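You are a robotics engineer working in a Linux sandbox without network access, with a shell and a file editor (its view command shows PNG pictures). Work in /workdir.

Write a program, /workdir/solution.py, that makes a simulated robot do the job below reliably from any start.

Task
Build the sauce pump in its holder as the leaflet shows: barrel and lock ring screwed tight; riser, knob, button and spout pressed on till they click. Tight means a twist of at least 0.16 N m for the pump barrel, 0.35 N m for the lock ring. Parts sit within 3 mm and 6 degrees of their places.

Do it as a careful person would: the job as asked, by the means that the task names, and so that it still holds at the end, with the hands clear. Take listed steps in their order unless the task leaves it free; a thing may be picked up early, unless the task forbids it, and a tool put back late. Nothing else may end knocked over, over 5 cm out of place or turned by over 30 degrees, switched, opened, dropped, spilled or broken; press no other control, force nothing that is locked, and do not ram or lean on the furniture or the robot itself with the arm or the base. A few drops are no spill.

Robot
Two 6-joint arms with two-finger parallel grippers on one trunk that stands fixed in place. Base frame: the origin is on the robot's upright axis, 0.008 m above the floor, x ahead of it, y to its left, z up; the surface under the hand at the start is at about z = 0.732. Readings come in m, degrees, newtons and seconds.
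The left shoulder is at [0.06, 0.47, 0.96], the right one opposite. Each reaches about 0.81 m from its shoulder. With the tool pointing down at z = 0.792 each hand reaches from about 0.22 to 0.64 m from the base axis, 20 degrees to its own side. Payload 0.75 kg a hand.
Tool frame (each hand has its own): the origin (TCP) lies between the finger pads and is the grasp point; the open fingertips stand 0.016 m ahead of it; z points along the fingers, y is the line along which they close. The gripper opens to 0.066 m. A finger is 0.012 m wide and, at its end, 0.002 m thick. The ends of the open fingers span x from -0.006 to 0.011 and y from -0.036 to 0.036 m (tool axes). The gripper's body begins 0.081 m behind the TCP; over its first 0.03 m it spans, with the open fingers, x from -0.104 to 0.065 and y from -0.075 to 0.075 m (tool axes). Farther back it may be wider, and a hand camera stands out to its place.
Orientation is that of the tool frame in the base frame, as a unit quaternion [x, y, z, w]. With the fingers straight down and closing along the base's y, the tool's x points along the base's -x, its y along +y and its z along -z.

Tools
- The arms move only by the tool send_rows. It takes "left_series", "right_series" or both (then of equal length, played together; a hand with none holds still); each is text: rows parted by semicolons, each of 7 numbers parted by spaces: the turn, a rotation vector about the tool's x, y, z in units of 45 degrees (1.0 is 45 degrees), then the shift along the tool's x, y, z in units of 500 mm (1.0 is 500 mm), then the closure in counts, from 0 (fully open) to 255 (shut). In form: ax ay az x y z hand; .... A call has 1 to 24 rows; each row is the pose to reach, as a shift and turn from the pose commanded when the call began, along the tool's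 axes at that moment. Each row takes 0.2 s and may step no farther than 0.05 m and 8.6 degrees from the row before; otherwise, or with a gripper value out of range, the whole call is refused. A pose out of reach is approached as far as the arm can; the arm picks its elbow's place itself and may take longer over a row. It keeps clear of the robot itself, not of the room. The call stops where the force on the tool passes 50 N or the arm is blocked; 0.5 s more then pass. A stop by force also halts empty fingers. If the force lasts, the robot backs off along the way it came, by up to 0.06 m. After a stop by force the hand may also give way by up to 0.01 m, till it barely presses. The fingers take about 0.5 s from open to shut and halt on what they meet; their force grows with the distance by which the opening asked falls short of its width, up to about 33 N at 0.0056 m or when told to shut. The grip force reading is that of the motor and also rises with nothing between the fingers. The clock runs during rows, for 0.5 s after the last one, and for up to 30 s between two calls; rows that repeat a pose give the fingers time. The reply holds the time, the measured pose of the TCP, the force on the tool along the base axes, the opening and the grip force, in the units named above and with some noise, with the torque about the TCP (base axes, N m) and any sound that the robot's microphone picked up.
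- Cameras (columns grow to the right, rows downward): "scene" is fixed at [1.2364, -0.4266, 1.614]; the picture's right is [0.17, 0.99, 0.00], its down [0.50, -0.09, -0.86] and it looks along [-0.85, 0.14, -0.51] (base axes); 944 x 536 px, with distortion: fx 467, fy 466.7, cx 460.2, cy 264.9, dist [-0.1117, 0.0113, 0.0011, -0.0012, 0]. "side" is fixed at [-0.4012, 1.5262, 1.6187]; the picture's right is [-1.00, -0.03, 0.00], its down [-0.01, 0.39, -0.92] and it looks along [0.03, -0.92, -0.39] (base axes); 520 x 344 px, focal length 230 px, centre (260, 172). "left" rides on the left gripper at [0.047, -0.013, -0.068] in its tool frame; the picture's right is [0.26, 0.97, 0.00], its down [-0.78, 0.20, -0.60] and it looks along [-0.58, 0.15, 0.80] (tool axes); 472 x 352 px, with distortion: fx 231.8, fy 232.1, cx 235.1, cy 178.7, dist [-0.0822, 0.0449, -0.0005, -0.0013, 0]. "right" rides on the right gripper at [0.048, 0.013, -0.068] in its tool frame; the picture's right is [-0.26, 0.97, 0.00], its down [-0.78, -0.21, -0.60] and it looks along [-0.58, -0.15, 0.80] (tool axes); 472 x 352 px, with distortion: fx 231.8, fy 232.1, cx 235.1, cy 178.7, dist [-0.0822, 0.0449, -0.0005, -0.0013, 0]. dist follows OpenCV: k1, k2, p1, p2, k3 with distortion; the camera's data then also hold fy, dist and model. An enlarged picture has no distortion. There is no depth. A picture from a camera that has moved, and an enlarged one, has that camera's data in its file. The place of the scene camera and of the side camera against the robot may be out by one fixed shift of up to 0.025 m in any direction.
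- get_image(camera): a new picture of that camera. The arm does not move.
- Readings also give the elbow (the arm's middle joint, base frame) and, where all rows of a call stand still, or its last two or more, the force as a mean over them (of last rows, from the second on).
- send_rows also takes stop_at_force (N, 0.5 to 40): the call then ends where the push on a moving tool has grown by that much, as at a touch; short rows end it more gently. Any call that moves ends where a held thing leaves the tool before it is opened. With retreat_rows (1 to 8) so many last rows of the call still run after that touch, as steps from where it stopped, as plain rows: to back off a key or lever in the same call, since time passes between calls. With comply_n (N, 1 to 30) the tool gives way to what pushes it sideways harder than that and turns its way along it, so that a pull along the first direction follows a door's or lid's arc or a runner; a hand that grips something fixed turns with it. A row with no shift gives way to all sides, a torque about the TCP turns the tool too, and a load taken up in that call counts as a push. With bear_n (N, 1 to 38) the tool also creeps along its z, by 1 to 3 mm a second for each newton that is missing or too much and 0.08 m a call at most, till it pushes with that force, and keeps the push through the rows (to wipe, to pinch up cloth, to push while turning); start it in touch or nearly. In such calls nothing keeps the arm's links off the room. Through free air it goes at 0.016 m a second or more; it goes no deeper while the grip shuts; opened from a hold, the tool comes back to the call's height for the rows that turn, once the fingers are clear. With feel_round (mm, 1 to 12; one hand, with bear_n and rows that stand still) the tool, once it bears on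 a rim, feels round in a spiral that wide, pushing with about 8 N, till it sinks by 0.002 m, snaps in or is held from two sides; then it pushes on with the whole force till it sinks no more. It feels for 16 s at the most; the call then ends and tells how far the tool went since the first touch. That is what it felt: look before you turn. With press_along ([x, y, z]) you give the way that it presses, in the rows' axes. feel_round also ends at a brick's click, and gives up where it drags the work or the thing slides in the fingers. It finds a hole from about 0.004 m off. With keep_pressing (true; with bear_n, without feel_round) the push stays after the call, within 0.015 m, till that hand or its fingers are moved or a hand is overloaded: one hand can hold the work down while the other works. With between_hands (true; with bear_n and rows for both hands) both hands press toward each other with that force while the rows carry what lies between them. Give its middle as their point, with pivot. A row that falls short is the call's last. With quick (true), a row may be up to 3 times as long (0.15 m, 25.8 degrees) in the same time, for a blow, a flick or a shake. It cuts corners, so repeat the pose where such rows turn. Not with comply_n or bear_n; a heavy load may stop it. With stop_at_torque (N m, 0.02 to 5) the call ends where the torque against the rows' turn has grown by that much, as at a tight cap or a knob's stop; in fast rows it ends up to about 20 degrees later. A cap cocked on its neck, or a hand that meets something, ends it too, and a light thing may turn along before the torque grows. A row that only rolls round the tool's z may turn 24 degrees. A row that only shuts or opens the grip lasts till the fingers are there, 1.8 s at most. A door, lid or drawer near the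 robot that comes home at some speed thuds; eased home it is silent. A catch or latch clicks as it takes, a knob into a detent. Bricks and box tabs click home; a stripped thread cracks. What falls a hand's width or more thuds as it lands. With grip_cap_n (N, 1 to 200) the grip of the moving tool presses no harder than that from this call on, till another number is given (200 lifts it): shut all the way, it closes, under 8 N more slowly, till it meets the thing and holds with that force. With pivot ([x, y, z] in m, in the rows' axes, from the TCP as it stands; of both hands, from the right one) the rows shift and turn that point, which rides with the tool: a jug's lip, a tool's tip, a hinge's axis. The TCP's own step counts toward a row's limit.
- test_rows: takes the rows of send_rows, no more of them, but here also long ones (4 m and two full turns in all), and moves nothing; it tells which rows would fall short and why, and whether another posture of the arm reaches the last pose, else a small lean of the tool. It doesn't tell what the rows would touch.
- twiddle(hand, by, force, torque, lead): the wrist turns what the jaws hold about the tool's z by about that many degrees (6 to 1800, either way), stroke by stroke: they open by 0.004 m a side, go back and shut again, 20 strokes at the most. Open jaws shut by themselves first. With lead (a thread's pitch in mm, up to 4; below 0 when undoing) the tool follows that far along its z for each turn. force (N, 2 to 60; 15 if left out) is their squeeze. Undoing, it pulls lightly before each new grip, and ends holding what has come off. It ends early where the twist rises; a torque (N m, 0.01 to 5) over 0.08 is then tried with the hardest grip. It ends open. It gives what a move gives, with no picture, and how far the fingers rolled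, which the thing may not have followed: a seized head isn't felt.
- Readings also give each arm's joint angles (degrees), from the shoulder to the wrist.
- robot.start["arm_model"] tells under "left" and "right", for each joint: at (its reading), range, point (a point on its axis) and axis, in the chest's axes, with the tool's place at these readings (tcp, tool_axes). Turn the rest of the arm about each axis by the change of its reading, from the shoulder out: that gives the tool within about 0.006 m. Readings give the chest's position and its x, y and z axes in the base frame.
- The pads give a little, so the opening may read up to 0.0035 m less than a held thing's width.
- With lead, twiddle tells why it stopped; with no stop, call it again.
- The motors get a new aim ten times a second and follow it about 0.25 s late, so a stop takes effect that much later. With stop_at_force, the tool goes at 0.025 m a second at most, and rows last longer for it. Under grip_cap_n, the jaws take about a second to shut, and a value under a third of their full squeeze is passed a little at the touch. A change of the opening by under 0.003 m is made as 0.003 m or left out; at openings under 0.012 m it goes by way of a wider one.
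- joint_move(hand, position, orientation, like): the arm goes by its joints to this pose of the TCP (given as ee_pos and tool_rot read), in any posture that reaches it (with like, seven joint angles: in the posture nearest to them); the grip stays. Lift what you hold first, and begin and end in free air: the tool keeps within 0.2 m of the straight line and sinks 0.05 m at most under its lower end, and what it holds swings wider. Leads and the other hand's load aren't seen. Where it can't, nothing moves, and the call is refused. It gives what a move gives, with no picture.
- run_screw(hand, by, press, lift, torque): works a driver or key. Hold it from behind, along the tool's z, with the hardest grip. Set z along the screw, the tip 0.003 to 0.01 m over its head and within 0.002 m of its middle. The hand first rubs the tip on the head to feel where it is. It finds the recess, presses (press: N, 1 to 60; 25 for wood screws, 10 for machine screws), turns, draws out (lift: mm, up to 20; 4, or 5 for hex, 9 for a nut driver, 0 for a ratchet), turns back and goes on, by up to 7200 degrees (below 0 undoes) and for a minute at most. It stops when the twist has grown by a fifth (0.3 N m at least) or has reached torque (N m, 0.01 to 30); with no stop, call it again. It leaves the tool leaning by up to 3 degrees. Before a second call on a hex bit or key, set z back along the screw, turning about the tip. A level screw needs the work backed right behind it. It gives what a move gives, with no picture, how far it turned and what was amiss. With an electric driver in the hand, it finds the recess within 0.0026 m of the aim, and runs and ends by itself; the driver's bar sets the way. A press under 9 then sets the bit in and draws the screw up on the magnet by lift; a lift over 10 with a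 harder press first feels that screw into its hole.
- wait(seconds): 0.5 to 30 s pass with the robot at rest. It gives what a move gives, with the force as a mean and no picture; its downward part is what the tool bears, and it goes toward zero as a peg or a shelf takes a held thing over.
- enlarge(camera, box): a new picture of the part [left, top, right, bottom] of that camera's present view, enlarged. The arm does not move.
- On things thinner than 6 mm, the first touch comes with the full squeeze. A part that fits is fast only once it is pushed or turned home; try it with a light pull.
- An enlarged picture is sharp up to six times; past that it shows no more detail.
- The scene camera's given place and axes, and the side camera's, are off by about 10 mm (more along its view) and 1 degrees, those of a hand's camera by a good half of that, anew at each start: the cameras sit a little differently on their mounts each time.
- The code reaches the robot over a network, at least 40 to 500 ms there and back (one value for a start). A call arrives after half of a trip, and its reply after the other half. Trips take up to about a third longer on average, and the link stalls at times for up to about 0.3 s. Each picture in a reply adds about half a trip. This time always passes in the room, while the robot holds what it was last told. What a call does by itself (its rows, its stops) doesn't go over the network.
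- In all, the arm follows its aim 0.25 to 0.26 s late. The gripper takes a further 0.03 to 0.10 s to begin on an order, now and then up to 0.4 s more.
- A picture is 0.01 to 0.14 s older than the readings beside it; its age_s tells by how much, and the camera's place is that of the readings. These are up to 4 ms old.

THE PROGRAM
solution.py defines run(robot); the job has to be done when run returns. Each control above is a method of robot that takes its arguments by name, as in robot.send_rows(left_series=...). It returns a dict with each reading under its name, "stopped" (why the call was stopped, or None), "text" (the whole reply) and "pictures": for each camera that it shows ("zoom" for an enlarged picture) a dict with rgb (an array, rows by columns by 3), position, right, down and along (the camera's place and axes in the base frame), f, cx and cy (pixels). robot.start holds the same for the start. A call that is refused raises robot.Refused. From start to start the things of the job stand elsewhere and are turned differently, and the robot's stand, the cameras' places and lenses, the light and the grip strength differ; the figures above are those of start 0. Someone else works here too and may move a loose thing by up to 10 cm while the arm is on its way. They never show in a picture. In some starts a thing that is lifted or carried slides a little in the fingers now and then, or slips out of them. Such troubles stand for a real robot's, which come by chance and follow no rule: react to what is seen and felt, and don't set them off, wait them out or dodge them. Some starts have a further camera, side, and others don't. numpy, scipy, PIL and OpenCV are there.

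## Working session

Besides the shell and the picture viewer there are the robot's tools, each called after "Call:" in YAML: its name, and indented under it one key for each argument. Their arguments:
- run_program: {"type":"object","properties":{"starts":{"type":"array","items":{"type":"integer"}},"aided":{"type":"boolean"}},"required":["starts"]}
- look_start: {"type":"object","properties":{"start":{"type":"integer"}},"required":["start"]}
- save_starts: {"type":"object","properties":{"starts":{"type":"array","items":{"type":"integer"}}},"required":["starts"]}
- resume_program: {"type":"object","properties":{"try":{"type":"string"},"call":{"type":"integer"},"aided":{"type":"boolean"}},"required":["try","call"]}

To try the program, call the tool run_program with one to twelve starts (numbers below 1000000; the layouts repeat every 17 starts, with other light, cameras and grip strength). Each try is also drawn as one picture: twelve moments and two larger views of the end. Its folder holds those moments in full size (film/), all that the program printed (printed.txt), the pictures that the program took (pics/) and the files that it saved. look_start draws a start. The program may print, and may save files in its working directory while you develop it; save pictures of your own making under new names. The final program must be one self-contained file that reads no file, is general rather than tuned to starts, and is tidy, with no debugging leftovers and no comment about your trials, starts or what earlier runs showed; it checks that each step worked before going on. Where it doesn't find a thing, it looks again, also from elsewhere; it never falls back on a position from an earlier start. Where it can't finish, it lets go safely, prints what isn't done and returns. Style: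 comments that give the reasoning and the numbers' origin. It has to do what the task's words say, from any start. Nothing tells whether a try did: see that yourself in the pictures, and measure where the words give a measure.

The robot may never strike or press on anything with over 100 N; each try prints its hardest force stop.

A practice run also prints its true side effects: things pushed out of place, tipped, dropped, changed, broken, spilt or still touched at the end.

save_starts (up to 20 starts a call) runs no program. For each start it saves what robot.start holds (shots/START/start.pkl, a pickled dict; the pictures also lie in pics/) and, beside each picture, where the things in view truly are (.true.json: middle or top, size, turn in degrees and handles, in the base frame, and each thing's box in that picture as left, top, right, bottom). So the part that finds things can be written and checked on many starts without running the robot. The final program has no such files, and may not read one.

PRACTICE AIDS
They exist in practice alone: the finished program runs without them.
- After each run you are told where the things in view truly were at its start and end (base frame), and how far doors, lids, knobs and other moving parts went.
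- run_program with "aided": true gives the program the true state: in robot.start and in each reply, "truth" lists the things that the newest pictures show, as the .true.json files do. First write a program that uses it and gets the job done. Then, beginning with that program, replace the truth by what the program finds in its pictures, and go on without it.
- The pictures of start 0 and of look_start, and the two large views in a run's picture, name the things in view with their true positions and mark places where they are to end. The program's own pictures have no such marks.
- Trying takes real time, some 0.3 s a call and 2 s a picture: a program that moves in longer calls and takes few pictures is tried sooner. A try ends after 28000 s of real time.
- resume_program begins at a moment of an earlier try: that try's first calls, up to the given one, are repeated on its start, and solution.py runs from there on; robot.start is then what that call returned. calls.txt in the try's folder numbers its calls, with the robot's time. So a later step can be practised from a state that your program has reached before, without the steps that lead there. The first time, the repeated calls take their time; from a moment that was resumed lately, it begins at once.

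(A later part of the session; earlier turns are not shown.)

```bash
cd /workdir && cat src/c_view.py src/j_bench.py src/k_search.py
```

```text
# ---------------------------------------------------------------- pictures

def given_place(picture):
    """The camera's pose as the robot reckons it (x right, y down, z along)."""
    u, _, v = np.linalg.svd(np.column_stack([picture["right"], picture["down"], picture["along"]]))
    return pose(u @ v, picture["position"])


class View:
    """A picture of a hand camera, with its true place."""

    def __init__(self, picture, arm, motors=None):
        self.arm, self.gap, self.rgb = arm, arm.gap, picture["rgb"]
        self.focal = np.array([picture["f"], picture.get("fy", picture["f"])])
        self.centre = np.array([picture["cx"], picture["cy"]])
        self.dist = np.array(picture.get("dist", np.zeros(5)), float)
        self.motors = arm.solve(given_place(picture) @ inverse(arm.given_mount))[0] if motors is None else motors
        self.locate()

    def locate(self):
        self.tool = self.arm.forward(self.motors + self.arm.offset)
        self.place = self.tool @ self.arm.mount
        self.eye = self.place[:3, 3]
        self.hiders = fingers_at(self.tool, self.gap)

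    def clear(self):
        """A mask of the pixels that are well clear of the hand's own fingers."""
        height, width = self.rgb.shape[:2]
        pixels = np.stack(np.meshgrid(np.arange(2, width, 4), np.arange(2, height, 4)), -1)
        points = self.eye + 0.2 * unit(self.rays(pixels)) @ self.place[:3, :3].T
        hidden = np.any([shape.hides(apply(inverse(place), points), apply(inverse(place), self.eye))
                         for shape, place in self.hiders], axis=0)
        mask = cv2.erode((~hidden).reshape(pixels.shape[:2]).astype(np.uint8), np.ones((5, 5)))
        return cv2.resize(mask, (width, height), interpolation=cv2.INTER_NEAREST)

    @cached_property
    def edges(self):
        return edge_field(self.rgb)

    def project(self, points):
        """Pixels of points; those behind the camera or far off its axis come out beyond the picture."""
        local = (points - self.eye) @ self.place[:3, :3]
        depth = np.maximum(local[..., 2], 1e-3)
        x, y = local[..., 0] / depth, local[..., 1] / depth
        if self.dist.any():
            k1, k2, p1, p2, k3 = self.dist
            r2 = np.minimum(x * x + y * y, 2.2)
            scale = 1 + r2 * (k1 + r2 * (k2 + r2 * k3))
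            x, y = (x * scale + 2 * p1 * x * y + p2 * (r2 + 2 * x * x),
                    y * scale + 2 * p2 * x * y + p1 * (r2 + 2 * y * y))
        return np.stack([x, y], -1) * self.focal + self.centre

    def rays(self, pixels):
        """Directions in the camera's own axes."""
        matrix = np.array([[self.focal[0], 0, self.centre[0]], [0, self.focal[1], self.centre[1]], [0, 0, 1]])
        flat = cv2.undistortPointsIter(np.asarray(pixels, float).reshape(-1, 1, 2), matrix, self.dist,
                                       None, None, (cv2.TERM_CRITERIA_COUNT, 12, 0)).reshape(-1, 2)
        return np.c_[flat, np.ones(len(flat))]

    def contains(self, pixels, margin=2):
        size = np.array(self.rgb.shape[1::-1])
        return np.all((pixels >= margin) & (pixels <= size - 1 - margin), axis=-1)


# ---------------------------------------------------------------- moving about and looking

SAFE = 20 * MM  # kept from all things on the way; the arm cuts corners by up to 15 mm
FLOOR = 40 * MM  # a further height kept on the way: together they clear a lying barrel that someone has moved


class Thing:
    def __init__(self, kind, place):
        self.kind, self.shape, self.place, self.views = kind, kind.shape, kind.like(place), []

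    @property
    def middle(self):
        return apply(self.place, self.shape.middle)

    @property
    def skin(self):
        return apply(self.place, self.shape.skin)


def strain(q):
    """A cost for postures near the joints' limits, where the arm is least exact and has no room to correct."""
    _, shoulder, elbow, forearm, wrist, roll = np.moveaxis(np.abs(np.degrees(q)), -1, 0)
    excess = [(shoulder - 65) / 4, (50 - elbow) / 18, (forearm - 60) / 35, (35 - wrist) / 15, (wrist - 103) / 14,
              (roll - 150) / 18]
    return (np.maximum(excess, 0) ** 2).sum(0)


def hand_clearance(points, gap):
    """Least distances of the fingers and of the gripper's body from points in tool axes."""
    folded = np.stack([points[..., 0], np.abs(points[..., 1]) - gap / 2, points[..., 2]], -1)
    return FINGERS[1].depth(folded).min(-1, initial=1), HAND_BODY.depth(points).min(-1, initial=1)


def hand_corners(gap):
    return np.vstack([apply(place, shape.points) for shape, place in fingers_at(np.eye(4), gap)])


class Bench:
    """The arms and what is known to lie on the table. One arm works at a time while the other is parked."""

    def __init__(self, robot):
        self.arms = [Arm(robot, "left"), Arm(robot, "right")]
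        self.table, self.things, self.ghosts, self.shunned = 0.738, [], [], []
        self.edges = self.neutral = self.working = None
        self.held = self.grip = self.width = self.origin = None

    def margin(self, points):
        """How far points lie within the table's edges."""
        return -(points[..., :2] @ self.edges[:, :2].T + self.edges[:, 2]).max(-1)

    def obstacles(self, *but):
        """Points on the things known, and on the ghosts of those that may still be where they were lost."""
        skins = [thing.skin for thing in self.things + self.ghosts if thing not in (self.held, *but)]
        return np.vstack([np.zeros((0, 3)), *skins])

    def hiders(self, *but):
        return [(thing.shape, thing.place) for thing in self.things if thing not in but]

    def clearance(self, arm, q, points, gap=None):
        """The least distances of an arm and its load from these points and from the level floor above the table."""
        tool, joints, _ = arm.chain(q)
        local, gap = apply(inverse(tool), points), arm.gap if gap is None else gap
        local = local[np.linalg.norm(local + [0, 0, 0.06], axis=1) < 0.26]
        corners = np.vstack([hand_corners(gap), HAND_BODY.points])
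        forearm = joints[3] - joints[2]
        high = points[points[:, 2] > joints[3, 2] - 0.1] - joints[2]
        high -= np.outer(np.clip(high @ forearm / FOREARM ** 2, 0, 1), forearm)
        gaps = [*hand_clearance(local, gap), np.linalg.norm(high, axis=1).min(initial=1) - 45 * MM]
        if self.held and arm is self.working:
            shape = self.held.shape
            corners = np.vstack([corners, apply(self.grip, shape.skin)])
            local = apply(inverse(self.grip), local)
            gaps.append(shape.depth(local[np.linalg.norm(local - shape.middle, axis=1) < shape.radius + SAFE]).min(initial=1))
        return np.array([min(gaps), (corners @ tool[2, :3]).min() + tool[2, 3] - self.table - FLOOR])

    def climb(self, arm, q, back, height):
        """Postures from q back along the fingers, then up to a height; toward the shoulder if the reach needs it."""
        path = [q]
        for by in np.arange(0.025, back + 0.01, 0.025):
            posture, fine = arm.solve(drawn_back(arm.forward(q), by))
            if not fine:
                break
            path.append(posture)
        for _ in range(20):
            tool = arm.forward(path[-1])
            rise, inward = min(self.table + height - tool[2, 3], 0.03), arm.inward(tool[:3, 3])
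            if rise < 3 * MM:
                break
            choices, fine = arm.solve([shifted(tool, rise * UP + pull * inward) for pull in np.arange(0, 0.05, 0.005)])
            fine &= np.abs(choices - path[-1]).max(1) < 0.5
            path.append(choices[fine.argmax()] if fine.any() else path[-1] - [0, rise / 0.5, 0, 0, 0, 0])
        return path

    def travel(self, arm, goal, gap=None):
        """Go to a posture by the lowest way that is free. The fingers take a new gap once they have climbed clear."""
        if self.working not in (None, arm):
            self.travel(self.working, PARKED)
        self.working, points = arm, self.obstacles()
        ends = [(q, width, self.clearance(arm, q, points, width) - 3 * MM, arm.forward(q)[:3, 3])
                for q, width in ((arm.q, None), (goal, gap))]

        @cache
        def lack(q, width):
            # Near its ends the way may be as tight as they are.
            needed = np.min([room + np.array([0.25, 0.5]) * length(arm.forward(q)[:3, 3] - end)
                             for _, _, room, end in ends], axis=0).clip(max=SAFE)
            return max(*(needed - self.clearance(arm, q, points, width)) / needed.clip(4 * MM), 0)

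        def rated(path, width):
            return max(lack(tuple(q), width) for q in path), path

        best = (0.7, None, None)
        for height in (0, 0.08, 0.11, 0.14, 0.18, 0.22, 0.27, 0.33, 0.4):
            up, down = (min((rated(self.climb(arm, q, back, height), width) for back in (0, 0.05, 0.1)), key=itemgetter(0))
                        for q, width, _, _ in ends)
            across = rated([up[1][-1], *arm.arc(up[1][-1], down[1][-1], 0.03)], gap)
            best = min(best, (max(up[0], across[0], down[0]), up[1][1:], across[1][1:] + down[1][-2::-1]), key=itemgetter(0))
            if best[0] == 0:
                break
        if best[0]: log(" travel lack", round(best[0], 2))
        _, up, rest = best
        if rest is None:
            raise Trouble("there is no free way for the arm")
        if gap is not None:
            if up:
                arm.follow(up)
            arm.want_gap(gap)
        arm.follow(rest if gap is not None else up + rest)

    def viewpoint(self, arms, thing, slant):
        """An arm and a posture from which a thing shows at about this slant, from a side not seen yet."""
        middle, points, choices = thing.middle, self.obstacles(), []
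        back = max(2.6 * thing.shape.radius - 0.1, 0)
        # Where the thing is to stand in tool axes: ahead of the fingers, or on the side that the camera faces.
        stances = np.array([(0.005, 0, 0.1), (0.005, 0, 0.15), (-0.05, 0, 0.08), (-0.1, 0, 0.06), (-0.08, 0, 0.15)])
        stances += back * unit(stances - [0.047, 0, -0.068])
        for arm in arms:
            outward = bearing(middle - arm.shoulder)
            turns = [tool_pose((0, 0, 0), outward + side, lean, roll - side) for roll in range(-150, 151, 30)
                     for side, lean in ((0, 0), (0, 20), (0, 40), (0, 55), (60, 30), (-60, 30), (180, 20))]
            tools = np.array([shifted(turn, middle - turn[:3, :3] @ stance) for turn in turns for stance in stances])
            q, fine = arm.solve(tools)
            sights = (tools @ arm.mount)[:, :3, 3] - middle
            cost = (strain(q) + np.abs(q - arm.q).max(1) / 3 + 1.5 * (arm is not self.working)
                    + 15 * np.linalg.norm(sights, axis=1) + np.abs(np.degrees(np.arccos(unit(sights)[:, 2])) - slant) / 10)
            for view in thing.views[-3:]:
                cost += 5 * np.exp(7 * (unit(sights) @ unit(view.eye - middle) - 1))
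            choices += [(cost[k], arm, q[k], middle + sights[k]) for k in np.nonzero(fine)[0]]
        best, marks = (np.inf, None, None), thing.skin[::len(thing.skin) // 20 + 1]
        for cost, arm, q, eye in sorted(choices, key=itemgetter(0)):
            if cost >= best[0]:
                break
            if self.clearance(arm, q, points).min() > SAFE:
                hidden = [shape.hides(apply(inverse(place), marks), apply(inverse(place), eye))
                          for shape, place in self.hiders(thing)]
                best = min(best, (cost + 6 * np.any(hidden, axis=0).mean(), arm, q), key=itemgetter(0))
        if best[1] is None:
            raise Unseen(f"no camera gets a view of the {thing.kind.name}")
        return best[1:]

    def snap(self, arm, thing, margin=8 * MM):
        """A close-up of a thing from where the arm stands."""
        around = margin * np.vstack([np.eye(3), -np.eye(3)])
        thing.views.append(arm.close_up((thing.skin[::5, None] + around).reshape(-1, 3)))

    def look(self, thing, slant, margin=8 * MM):
        arm, q = self.viewpoint([self.working] if self.held else self.arms, thing, slant)
        self.travel(arm, q)
        self.snap(arm, thing, margin)

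    def measure(self, thing, spread, count=2):
        """Fit a thing to its newest close-ups. Returns the share of its lines that were met."""
        place, share = fit(thing.shape, thing.place, thing.views[-count:], spread, hiders=self.hiders(thing))
        thing.place = thing.kind.like(place, thing.place)
        return share


# ---------------------------------------------------------------- taking stock

TABLE_AREA = (0.18, -0.75), (0.86, 0.72)  # all that the arms reach
# Close-ups meet 40 to 75 % of a thing's lines where it is, and a quarter at the most where it is not.
FOUND = 0.3


def sunk(bench, kind, place, *but):
    """How deep a thing would be in the table or in the things known."""
    points = apply(place, kind.shape.skin[::3])
    depths = [shape.depth(apply(inverse(its_place), points)).min() for shape, its_place in bench.hiders(*but)
              if length(apply(its_place, shape.middle) - points.mean(0)) < shape.radius + kind.shape.radius]
    return -min([points[:, 2].min() - bench.table, *depths])


def suspects(bench, kind, chart, rests, carrier):
    """Rated poses where a thing of this kind may lie, on a carrier or (with None) anywhere."""
    outline_of_carrier = carrier and cKDTree(carrier.skin[:, :2])

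    def allowed(points):
        return outline_of_carrier.query(points[:, :2])[0] < 10 * MM if carrier else bench.margin(points) > -0.05

    guesses = chart.guesses(kind, rests, allowed, bench.neutral, 8)
    if kind is BALL and not carrier:
        guesses = guesses[:4] + chart.sparkles(bench.neutral, allowed)
    rated = []
    for score, place in guesses:
        # The leaflet stands so that the robot can read it.
        if score < 0.4 * guesses[0][0] or kind is LEAFLET and place[0, 0] < 0.5:
            continue
        views = carrier and carrier.views or chart.best_views(apply(place, kind.shape.middle))
        # What lies on a carrier may lean on its rim.
        spread = (4, 4, 4, 6, 6, 6) if carrier else (4, 4, 2, 2, 2, 6) if kind in PARTS else (4, 4, 1, 0.3, 0.3, 3)
        place, share = fit(kind.shape, place, views, spread, hiders=[(carrier.shape, carrier.place)] if carrier else [])
        rated.append(((share + 0.5 * score) * ramp(sunk(bench, kind, place), 12 * MM, 5 * MM), place))
    return rated


def examine(bench, kind, places):
    """Take two close-ups where these poses lie. Returns how well the best of them proves true, and that thing."""
    def merit(place, share):
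        # The table's height is known to 2 mm, and the shapes overlap by up to 1 mm where they touch.
        overlap = sunk(bench, kind, place) - 1 * MM - 2 * MM * (apply(place, kind.shape.points)[:, 2].min() < bench.table)
        return share * ramp(overlap, min(8 * MM, 0.4 * kind.shape.radius), 0)

    thing = Thing(kind, places[0])
    try:
        for slant in (15, 40):
            bench.look(thing, slant, 15 * MM)
    except Unseen:
        return 0, None
    if kind.symmetry != "ball" and abs(thing.place[2, 2]) < 0.7:
        # A lying thing is easily taken end for end, and may have rolled.
        places += [turned(thing.place, rot_z(180), thing.middle)]
        places += [places[0] @ pose(rot_z(roll)) for roll in (-14, 14, -28, 28, -45, 45) if kind.symmetry == "none"]
    hiders = bench.hiders()
    fits = [fit(kind.shape, place, thing.views, (5, 5, 3, 4, 4, 6), hiders=hiders) for place in places]
    thing.place = kind.like(max(fits, key=lambda entry: merit(*entry))[0])
    share = bench.measure(thing, (1.5, 1.5, 1.5, 2, 2, 2))
    log("examined", kind.name, thing.middle.round(3), round(share, 2), round(sunk(bench, kind, thing.place) / MM, 1), round(merit(thing.place, share), 2))
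    known = any(other.kind is kind and length(other.middle - thing.middle) < 6 * MM for other in bench.things)
    return merit(thing.place, share) * (not known), thing


def hunt(bench, kind, chart, rests, sites=10):
    """A thing of this kind that the chart shows besides those known, or None. So many sites may get a close look."""
    rated = suspects(bench, kind, chart, rests, None)
    rating, place = max(rated, key=itemgetter(0), default=(0, None))
    if kind in (LEAFLET, DISH):
        return Thing(kind, place) if rating > 0.55 else None
    if rating > 0.7 and kind not in (HOLDER, BOARD):
        return Thing(kind, place)
    for carrier in bench.things:
        if carrier.kind in CARRIERS and kind not in (HOLDER, BOARD) and rating < 0.45:
            rated += suspects(bench, kind, chart, rests, carrier)
    places = [place for rating, place in sorted(rated, key=itemgetter(0), reverse=True) if rating > 0.15]
    best = (FOUND, None)
    for count in range(sites):
        # A middling fit counts only if the next few sites do no better.
        if not places or best[1] and best[0] > FOUND + 0.15 - 0.04 * count:
            break
        site = [length(apply(place, kind.shape.middle) - apply(places[0], kind.shape.middle)) < 0.6 * kind.shape.radius + 4 * MM
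                for place in places]
        best = max(best, examine(bench, kind, [place for place, here in zip(places, site) if here][:5]), key=itemgetter(0))
        places = [place for place, here in zip(places, site) if not here]
    return best[1]


def sweep(bench):
    """Pictures of the whole table."""
    views = []
    for arm in bench.arms:
        for q in SURVEY:
            bench.travel(arm, q)
            views.append(arm.picture())
    return views


def take_stock(bench):
    """Calibrate, then find the things; the plainest first, so that they no longer pass for the harder ones."""
    for arm in bench.arms:
        arm.follow(arm.arc(arm.q, PARKED))
    views = sweep(bench)
    bench.table, veins = calibrate(bench.arms, views, bench.table)
    bench.edges = ConvexHull(veins).equations
    log("calibrated", round(bench.table, 4), len(veins))
    chart = Chart(views, bench.table, *TABLE_AREA)
    # The tall things come before any that need a close look, which brings the hand low.
    for kind in (LID, LEAFLET, PISTON, DISH, BLOCK, HOLDER, BOARD, GUIDE, BUTTON, RING, LOCK_RING, KNOB, SPRING,
                 BARREL, RISER, SPOUT, BALL):
        for _ in range(kind.count):
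            thing = hunt(bench, kind, chart, kind.usual_rests())
            log("stock", kind.name, thing and thing.middle.round(3))
            if thing:
                bench.things.append(thing)
                chart.erase(kind, thing.place)
                if kind is LID:
                    bench.neutral = chart.cast_of(kind, thing.place)
        dishes = [thing.place for thing in bench.things if thing.kind is DISH]
        if kind is DISH and dishes:
            nearest = max(dishes, key=lambda place: place[1, 3])
            bench.things.append(Thing(RECIPE_CORNER, nearest @ pose(rot_z(180 * (nearest[0, 0] < 0)))))


def chart_around(bench, points):
    """A chart of the table within 16 cm of the way between two points, from new pictures."""
    low, high, views = np.min(points, axis=0)[:2], np.max(points, axis=0)[:2], []
    along = np.linspace(*points, int(length(high - low) / 0.12) + 1)[:, :2]
    for x, y in [*(along[-1] + 0.07 * np.array([(1, 1), (1, -1), (-1, -1), (-1, 1)])), *along[::-1]]:
        try:
            arm, q = bench.viewpoint(bench.arms, Thing(LID, pose(position=[x, y, bench.table])), 10)
        except Unseen:
            continue
        bench.travel(arm, q)
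        views.append(arm.picture())
    return Chart(views, bench.table, low - 0.16, high + 0.16)


def find_again(bench, kind, *points):
    """Look for a thing that is missing, however it lies: between the two points where it got lost, then everywhere."""
    for everywhere in (False, True) if points else (True,):
        chart = Chart(sweep(bench), bench.table, *TABLE_AREA) if everywhere else chart_around(bench, points)
        for other in bench.things:
            if other.place[2, 3] < bench.table + Chart.CEILING:
                chart.erase(other.kind, other.place)
        for rests in (kind.usual_rests(), kind.rests):
            thing = hunt(bench, kind, chart, rests, 10 if everywhere else 4)
            if thing:
                return thing
    raise Trouble(f"the {kind.name} is nowhere to be seen")
```

```bash
cd /workdir && cat src/l_plan.py src/m_handle.py
```

```text
# ---------------------------------------------------------------- planning holds
# A part may have to change hands, or to be stood up, on its way to the pump. It is then put down on a free spot of
# the table and taken anew. The cheapest chain of such holds is found by a search.

PAD_X, TIP_Z = 2.5 * MM, 16 * MM  # the middle of a pad's width, and the fingertips, in tool axes
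OPENING = 12 * MM  # how much wider than a part the fingers go round it
GRAZE = -1.5 * MM  # as a last resort the fingers may brush a neighbour by this much
STOPOVER = 3  # the cost of putting a part down on its way; a hand that leans by 35 degrees costs 1
SPINS = range(0, 360, 15)


class Pinch:
    """Where the fingers take a part: a point between them, its width there and how far the tips reach beyond it.

    They close across the z of axes, at any of the spins about it.
    """

    def __init__(self, point, width, bite, cost=0.0, spins=SPINS, axes=np.eye(3)):
        self.frame, self.width, self.bite = pose(axes, np.array(point) * MM), width * MM, bite * MM
        self.cost, self.spins = cost, spins


PINCHES = {
    BLOCK: [Pinch((0, 0, 26), 55.8, 9, 0, (0, 180)), Pinch((0, 0, 17), 55.8, 9, 1, (0, 180))],
    BALL: [Pinch((0, 0, 8), 16, 6), Pinch((0, 0, 8), 16, 3.5, 1.5)],
    BARREL: [Pinch((0, 0, 81), 53.4, 10), Pinch((0, 0, 46), 43, 10, 0.3), Pinch((0, 0, 46), 43, 5, 1.5)],
    RISER: [Pinch((0, 0, 101), 17.8, 7.5), Pinch((0, 0, 52), 23.8, 9, 0.3), Pinch((0, 0, 52), 23.8, 4, 1.3)],
    SPRING: [Pinch((0, 0, 37), 34, 8), Pinch((0, 0, 22), 34, 8, 1)],
    PISTON: [Pinch((0, 0, 86), 9, 12), Pinch((0, 0, 45), 9, 5, 1)],
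    GUIDE: [Pinch((0, 0, 20), 22, 5), Pinch((0, 0, 21), 22, 4, 0.3), Pinch((0, 0, 21.5), 22, 3, 0.7),
            Pinch((0, 0, 12), 41.8, 6, 1.5)],
    LID: [Pinch((22 + 73.3 * np.cos(a), 73.3 * np.sin(a), 10), 2.9, 6.5, 0, (np.degrees(a) + 90, np.degrees(a) - 90))
          for a in np.radians(SPINS)],
    LOCK_RING: [Pinch((0, 0, 11), 56.4, 6), Pinch((0, 0, 11), 56.4, 1, 2), Pinch((0, 0, 11), 56.4, -4, 6)],
    RING: [Pinch((0, 0, 6), 24, 4), Pinch((0, 0, 7.5), 24, 3, 0.7)],
    KNOB: [Pinch((0, 0, 19), 42, 9)],
    BUTTON: [Pinch((0, 0, 10.5), 25.8, 4), Pinch((0, 0, 11.5), 25.8, 2.5, 0.7)],
    SPOUT: [Pinch((0, 0, 19), 26.8, 9), Pinch((0, 0, 9), 26.8, 4.5, 0.7),
            Pinch((29, 0, 26.9), 8.8, 5, 1.5, range(0, 360, 20), rot_y(90))]}


@cache
def symmetries(kind):
    """Turns that leave a part as it is."""
    pitches = range(-60, 61, 10) if kind.symmetry == "ball" else [0]
    return np.array([turned(np.eye(4), rot_z(spin) @ rot_y(pitch), kind.shape.middle)
                     for spin in ([0] if kind.symmetry == "none" else SPINS) for pitch in pitches])


@cache
def grips(kind):
    """Poses of the tool in a part's frame, less those that symmetry gives, each with its width and cost."""
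    found = []
    for pinch in PINCHES[kind]:
        for spin in pinch.spins if kind.symmetry == "none" else [0]:
            for pitch in range(0, 360, {"ball": 360, "none": 10}.get(kind.symmetry, 5)):
                tool = pinch.frame @ tool_pose((0, 0, 0), spin, pitch) @ pose(position=[-PAD_X, 0, pinch.bite - TIP_Z])
                points = apply(inverse(tool), kind.shape.skin)
                shut, body = hand_clearance(points, pinch.width)
                wide = hand_clearance(points, min(pinch.width + OPENING, FULL_GAP))[0]
                if shut > -0.6 * MM and wide > 0.5 * MM and body > 10 * MM:
                    found.append((tool, pinch.width, pinch.cost))
    return [np.array(column) for column in zip(*found)]


class Stop:
    """A pose that a part is taken or let go in, coming down from lift above, and the stop that it then settles in."""

    def __init__(self, place, cost=0.0, lift=0.025, opening=OPENING, rest=None):
        self.place, self.cost, self.lift, self.opening, self.rest = place, cost, lift, opening, rest or self


# An arm's tool on a part at a stop. grip is the number of the entry of grips().
Hold = namedtuple("Hold", "cost stop arm grip tool width gap")


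def holds_at(bench, kind, stop, tools, widths, arms):
    """The holds that the arms reach on a part there. Upright hands with level fingers cost the least."""
    tools = stop.place @ symmetries(kind)[:, None] @ tools
    numbers = np.broadcast_to(np.arange(len(widths)), tools.shape[:2])
    lean, skew = np.degrees(np.arccos(-tools[..., 2, 2].clip(-1, 1))), np.degrees(np.arcsin(tools[..., 2, 1].clip(-1, 1)))
    keep = (lean < 66) & (np.abs(skew) < 50)
    tools, numbers, cost = tools[keep], numbers[keep], (lean[keep] / 35) ** 2 + np.abs(skew[keep] / 12) ** 1.5
    gaps = np.minimum(widths + stop.opening, FULL_GAP)
    tips = (tools[:, 2, :3] @ hand_corners(0).T).min(-1) - np.abs(tools[:, 2, 1]) * gaps[numbers] / 2
    body = (tools[:, 2, :3] @ HAND_BODY.points.T).min(-1) - 8 * MM
    room = np.minimum(tips, body) + tools[:, 2, 3] - min(bench.table, apply(stop.place, kind.shape.points)[:, 2].min())
    # A part held far from its centre of mass swings round between the pads.
    lever = np.cross(apply(stop.place, kind.bulk.centre) - tools[:, :3, 3] - 8 * MM * tools[:, :3, 2], tools[:, :3, 1])[:, 2]
    cost += stop.cost + 3 * ramp(room, 1.5 * MM, -2 * MM) ** 2 + (lever / (28 * MM)) ** 2
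    tools, numbers, cost = (column[room > -2 * MM] for column in (tools, numbers, cost))
    lifted = tools.copy()
    lifted[:, 2, 3] += stop.lift
    found = []
    for arm in arms:
        q, fine = arm.solve(np.array([tools, lifted, drawn_back(tools, 0.04)]))
        total = cost + strain(q).max(0) + 6 * ramp(burden(q[0], kind.bulk.mass), HEAVY - 0.05, HEAVY + 0.15) ** 2
        found += [Hold(total[k], stop, arm, numbers[k], tools[k], widths[numbers[k]], gaps[numbers[k]])
                  for k in np.nonzero(fine.all(0))[0]]
    return found


def picks(bench, thing):
    """The holds on a part where it lies. In a tight spot the fingers may open less widely."""
    return [hold for stop in (Stop(thing.place), Stop(thing.place, 1.5, opening=OPENING / 2))
            for hold in holds_at(bench, thing.kind, stop, *grips(thing.kind)[:2], bench.arms)]


def puts(bench, stop):
    """The holds that bring the held part to a stop."""
    return holds_at(bench, bench.held.kind, stop, inverse(bench.grip)[None], np.array([bench.width]), [bench.working])


def elbow_room(points, tool, width, wide):
    """The least distance of these points from the hand, shut there and open on its way in and out."""
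    local, room = apply(inverse(tool), points), 1
    local = local[(local[:, 2] < 0.03) & np.all(np.abs(local[:, :2]) < np.where(local[:, 2:] < -0.05, 0.14, 0.07), axis=1)]
    for shift, gap in ((0, wide), (0, width), (0.015 * UP, wide), (0.04 * UP, wide), (-0.03 * tool[2, :3], width)):
        if room < GRAZE or not len(local):
            break
        fingers, body = hand_clearance(local + shift, gap)
        room = min(room, fingers, body - 8 * MM)
    return room


def crowding(points, hold):
    """A cost for things near a hold."""
    room = elbow_room(points, hold.tool, hold.width, hold.gap)
    return 2 * ramp(room, 8 * MM, 0) ** 2 + 12 * ramp(room, 0.3 * MM, GRAZE) if room > GRAZE else np.inf


def free_stops(bench, thing):
    """Stops on free spots of the table, well within reach and away from the holder."""
    spots = np.array([(x, y) for x in np.arange(0.27, 0.62, 0.015) for y in np.arange(-0.42, 0.43, 0.015)])
    room = cKDTree(np.vstack([bench.obstacles(thing)[:, :2], *bench.shunned])).query(spots)[0]
    # The pump's lid will overhang the holder, and bar the way to what lies behind it.
    beside = spots - next(other for other in bench.things if other.kind is HOLDER).middle[:2]
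    room = np.min([room, bench.margin(spots) - 0.03, np.hypot(beside[:, 0].clip(max=0), beside[:, 1]) - 0.11], axis=0)
    strips, stops = np.digitize(spots[:, 1], [-0.22, -0.1, 0, 0.1, 0.22]), []
    for rest in thing.kind.rests:
        spare = room - np.linalg.norm(apply(rest, thing.shape.points)[:, :2], axis=1).max()
        merit = np.where(spare > 12 * MM, np.minimum(spare, 0.06) - np.abs(spots - [0.38, 0]) @ [0.1, 0.05], -1)
        plain = thing.kind.symmetry != "none" and abs(rest[2, 2]) > 0.99
        leanings = thing.kind.leanings(rest)[:1 if plain else None]
        opening = 2 * OPENING if plain and thing.kind in (BARREL, RISER) else OPENING  # so as not to catch the collar
        # One spot in each strip of the table, so that each arm has some, and some serve both.
        for strip in np.unique(strips[merit > -1]):
            k = np.where(strips == strip, merit, -1).argmax()
            # What lies on its side may roll.
            cost, settled = STOPOVER + 2 * ramp(spare[k], 0.05, 0) + 1.5 * (rest[2, 2] < 0.99), None
            for yaw in range(0, 360, 45):
                spot = pose(rot_z(yaw), [*spots[k], bench.table])
                if not (plain and settled):
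                    settled = Stop(spot @ rest, cost, opening=opening)
                    stops.append(settled)
                stops += [Stop(spot @ leaning, cost + 1, rest=settled) for leaning in leanings]
    return stops


def cheapest_chain(bench, thing, goal, stopovers, aside):
    """An A* search from the part as it is to the goal; with aside, by way of a stopover. Returns cost and first hold.

    Nodes are stops, and pairs of an arm and a grip. Holds are tested for crowding only once they are the cheapest.
    """
    kind, points = thing.kind, bench.obstacles(thing)
    tools, widths, costs = grips(kind)
    queue, order, links, done = [], itertools.count(), {}, set()
    for stop in [goal, *stopovers]:
        for hold in holds_at(bench, kind, stop, tools, widths, bench.arms):
            links.setdefault(stop, []).append(hold)
            for early in (False,) if stop is goal else (False, True):
                links.setdefault((hold.arm, hold.grip, early), []).append(hold)
    last_leg = min([hold.cost for hold in links.get(goal, ())], default=0)

    @cache
    def near(x, y):
        return points[np.linalg.norm(points[:, :2] - [x, y], axis=1) < 0.18 + 2 * (points[:, 2] - bench.table)]

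    def offer(cost, node, first, untested):
        if node not in done and cost < np.inf:
            heappush(queue, (cost + last_leg * (node is not goal), next(order), cost, node, first, untested))

    if bench.held:
        for stop in stopovers if aside else [goal, *stopovers]:
            for hold in puts(bench, stop):
                offer(hold.cost, stop.rest, hold, hold)
    else:
        for hold in picks(bench, thing):
            offer(hold.cost + costs[hold.grip], (hold.arm, hold.grip, aside), hold, hold)
    while queue:
        cost, node, first, untested = heappop(queue)[2:]
        if node in done:
            continue
        if untested:
            offer(cost + crowding(near(*untested.tool[:2, 3].round(1)), untested), node, first, None)
        elif node is goal:
            return cost, first
        else:
            done.add(node)
            for hold in links.get(node, ()):
                if node is hold.stop:
                    offer(cost + hold.cost - node.cost + costs[hold.grip], (hold.arm, hold.grip, False), first, hold)
                else:
                    offer(cost + hold.cost, hold.stop.rest, first, hold)
    return np.inf, None


def next_hold(bench, thing, goal, aside):
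    """Where to take a part next, or to put it if it is held, on its way to the goal."""
    cost, first = cheapest_chain(bench, thing, goal, [], aside)
    if cost > STOPOVER + 1.5:
        last_resort = [Stop(bench.origin, 5 * STOPOVER, opening=OPENING / 2)] if bench.held else []
        cost, first = cheapest_chain(bench, thing, goal, free_stops(bench, thing) + last_resort, aside)
    log("plan", thing.kind.name, round(cost, 1))
    if first is None:
        raise Trouble(f"the hands find no way to bring the {thing.kind.name} there")
    return first


# ---------------------------------------------------------------- handling parts

def measure_grip(bench):
    """See how the held part lies in the fingers, where it may have slid or swung round."""
    arm, thing = bench.working, bench.held
    thing.place, thing.views = arm.tool @ bench.grip, []
    bench.snap(arm, thing)
    view, shape, best = thing.views[-1], thing.shape, (0.7 * FOUND, bench.grip)
    if thing.kind is SPRING:
        shape, view.edges = SPRING_ENVELOPE, busy_outlines(view.edges, length(view.eye - thing.middle) / view.focal[0])
    for swing, spread, doubt in [(0, (1.2, 0.8, 1.2, 1.5, 2.5, 1.5), 0)] + [(swing, (4, 0.8, 4, 2, 9, 2), 0.03)
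                                                                            for swing in (0, -20, 20, -40, 40, -60, 60)]:
        if swing and best[0] > FOUND:
            break
        guess = view.tool @ turned(bench.grip, rot_y(swing), np.array([PAD_X, 0, TIP_Z / 2]))
        place, share = fit(shape, guess, [view], spread, view.tool, bench.hiders(thing))
        if share - doubt > best[0]:
            best = share - doubt, inverse(view.tool) @ thing.kind.like(place, view.tool @ bench.grip)
    log(" in hand", round(best[0], 2), fmt(best[1] @ inverse(bench.grip)), arm.gap)
    if best[1] is bench.grip and not holds(arm, bench.width):
        raise Lost("it is no longer in the fingers")
    bench.grip, thing.place = best[1], arm.tool @ best[1]


def holds(arm, width):
    """Whether the fingers have shut on something of this width. The pads give by up to 3.5 mm."""
    return max(width - 4.5 * MM, 0.5 * MM) < arm.gap < width + 1.5 * MM


def take(bench, thing, hold, lift):
    """Pick a part up, unless a last look shows that it lies too far off for this hold."""
    arm, planned = hold.arm, thing.place
    bench.travel(arm, arm.postures(drawn_back(hold.tool, 40 * MM)), hold.gap)
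    bench.snap(arm, thing)
    share = bench.measure(thing, (3, 3, 0.8, 1, 1, 3), 1)
    log(" hover", round(share, 2), fmt(inverse(planned) @ thing.place))
    if share < FOUND:
        raise Lost("it is no longer there")
    if thing.kind.apart(planned, thing.place) > 5 * MM:
        return
    tool = thing.place @ inverse(planned) @ hold.tool
    arm.settle(tool, tool[:3, 2], 1.6 * MM)
    # The closing fingers centre the part between them.
    grip = shifted(inverse(arm.tool) @ thing.place, [0, -(inverse(arm.tool) @ tool)[1, 3], 0])
    arm.set_gap(0)
    log(" gap", arm.gap, round(hold.width, 4))
    if not holds(arm, hold.width):
        raise Lost("the fingers missed it")
    bench.held, bench.grip, bench.width, bench.origin = thing, grip, hold.width, thing.place
    arm.load, start = thing.kind.bulk.mass, arm.tool
    # What is too heavy to lift so far out is drawn nearer first.
    for pull in (0, 0.03, 0.06, 0.09):
        arm.move(shifted(start, lift * UP + pull * arm.inward(start[:3, 3])), 10 * MM)
        if arm.tool[2, 3] - start[2, 3] > 0.4 * lift or burden(arm.q, arm.load) < HEAVY:
            break
    measure_grip(bench)


def height_over(bench, place):
    return (bench.working.tool @ bench.grip)[2, 3] - place[2, 3]


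def steer(bench, place, poses, force=0):
    """Take the held part through poses over a place, pressing it down. Returns the height that it gets to."""
    bench.working.bear(poses @ inverse(bench.grip), force, bench.grip[:3, 3])
    trace(bench, place)
    # The valve block tips out of its holder if the pump is pushed aside.
    if length((bench.working.tool @ bench.grip - place)[:2, 3]) > 6 * MM:
        raise Trouble("it is pushed aside")
    return height_over(bench, place)


def glide(bench, place, heights, force=0):
    return steer(bench, place, [shifted(place, height * UP) for height in heights], force)


def sink(bench, place, lowest):
    """Lower the held part over a place until it rests, or is down to lowest. Returns its height.

    The arm gives by 1 mm for 2 N, so a step of 4 mm that is blocked presses lightly and shows as a lag.
    """
    height, stalls = height_over(bench, place), 0
    while height > lowest and stalls < 2:
        step = 2 * MM if stalls else min(4 * MM, height - lowest + 2 * MM)
        before, height = height, glide(bench, place, height - step * np.array([0.4, 0.7, 0.85, 0.94, 0.98, 1]), 2 * stalls)
        stalls = stalls + 1 if before - height < 0.8 * MM else 0
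    trace()
    return height


def sunflower(k):
    """Points that cover a disc evenly, from its middle outward."""
    return rot_z(137.5 * k) @ [0.5 * MM * np.sqrt(k), 0, 0]


def rock(bench, place, home):
    """Walk a part down a rod that it grips, by rocking it. Under a plain push the soft arm would lunge as it frees.

    Where it stalls above the height home it is pressed harder, and a little aside in case it rests on a rim.
    """
    height, force, stalls = height_over(bench, place), 6, 0
    axis = bench.working.inward(place[:3, 3])
    while height > 1.5 * MM and force < 24:
        here = shifted(place, height * UP + sunflower(2 * stalls))
        poses = [turned(here, rot(axis * np.radians(tilt)), apply(here, bench.held.shape.middle))
                 for tilt in (-4, 0, 4, 0) * 4 + (0,)]
        before, height = height, steer(bench, place, poses, force)
        force, stalls = (force + 2, stalls + 1) if before - height < 0.8 * MM else (max(force - 1, 5), 0)
        if before - height > 6 * MM or stalls and height < home:
            break
    trace()
    if force >= 24:
        raise Trouble("it sticks on the rod")


def peck(bench, place, rim):
    """Find the opening for a part that rests on a rim at this height. Returns the place where it went in.

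    It is lifted and set down on point after point: sliding it would drag the loose parts along.
    """
    bias = np.zeros(3)
    for offset in map(sunflower, range(18)):
        spot = shifted(place, offset - bias)
        if glide(bench, spot, rim + MM * np.array([4, 6, 6, 4, 2.5, 1.5, 0.7, 0, -0.7, -1.4, -2.1, -2.8, -3.5])) < rim - 1.5 * MM:
            trace()
            return spot
        bias[:2] += 0.35 * ((bench.working.tool @ bench.grip)[:3, 3] - place[:3, 3] - offset)[:2]
    trace()
    raise Trouble("it does not go in")


def feed(bench, place, lowest, home, rubbing):
    """Lower the held part into a place, past all rims. Returns the line it took.

    Below the height rubbing it grips the rod. It is in once it rests below the height home.
    """
    spot = place
    for _ in range(10):
        height = sink(bench, spot, lowest)
        if height < home:
            return spot
        if height < rubbing:
            rock(bench, place, home)
        else:
            spot = peck(bench, place, height)
    raise Trouble("it does not go in")


def back_off(arm, points):
    """Draw the hand back along its fingers until they are well clear of these points, as far as the arm can."""
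    goal = None
    for by in np.arange(20, 91, 10) * MM:
        if not arm.reaches(drawn_back(arm.tool, by)):
            break
        goal = drawn_back(arm.tool, by)
        if by > 35 * MM and hand_clearance(apply(inverse(goal), points), arm.gap)[0] > 15 * MM:
            break
    if goal is not None:
        arm.move(goal, 8 * MM)


def let_go(bench, opening):
    arm, thing = bench.working, bench.held
    arm.load = 0
    arm.bear([arm.tool] * 2, 0)
    thing.place, thing.views, bench.held = arm.tool @ bench.grip, [], None
    arm.set_gap(bench.width + opening)
    back_off(arm, thing.skin)


def hover(bench, place, height):
    """Carry the held part to this height over a place. Returns False if it has slid so that the hold is no good."""
    arm, before = bench.working, bench.grip
    bench.travel(arm, arm.postures(shifted(place, height * UP) @ inverse(bench.grip)))
    measure_grip(bench)
    return bench.held.kind.apart(before, bench.grip) < 3 * MM


def put_down(bench, hold):
    """Put the held part on the table, unless it has slid so that the hold is no good. Returns whether it did."""
    thing, place = bench.held, hold.tool @ bench.grip
    if hover(bench, place, hold.stop.lift):
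        if sink(bench, place, -3 * MM) > 6 * MM:
            bench.working.move(shifted(bench.working.tool, 20 * MM * UP), 10 * MM)
            bench.shunned.append(place[:2, 3])
            raise Trouble("it does not come down to the table")
        let_go(bench, hold.stop.opening)
        thing.place = thing.kind.like(hold.stop.rest.place)
    return not bench.held


def bring(bench, thing, goal, aside=False):
    """Get a part to hover over the goal, by way of stopovers if need be, and return its pose at the goal.

    With aside, get it only to a stopover.
    """
    for _ in range(12):
        hold = next_hold(bench, thing, goal, aside)
        log("hold", hold.arm.name, "lean", round(angle_between(hold.tool[:3, 2], -UP)), hold.tool[:3, 3], "pick" if not bench.held else "goal" if hold.stop is goal else "put", np.degrees(hold.arm.solve(hold.tool)[0]).round())
        if not bench.held:
            # What is stuck part way into the pump has to be lifted straight out.
            offset = goal.place[:3, 3] + goal.lift * UP - thing.place[:3, 3]
            take(bench, thing, hold, max(30 * MM, offset[2] * (length(offset[:2]) < 10 * MM)))
        elif hold.stop is goal:
            place = hold.tool @ bench.grip
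            if hover(bench, place, goal.lift):
                return place
        elif put_down(bench, hold) and aside:
            return thing.place
    raise Trouble("it keeps shifting")


def free_hand(bench):
    """Open the fingers a little and draw them back from whatever they are at."""
    arm, bench.held = bench.working, None
    arm.load = 0
    arm.bear([arm.tool] * 2, 0)
    if arm.closure == 255:
        arm.set_gap(arm.gap + OPENING)
    back_off(arm, bench.obstacles())
```

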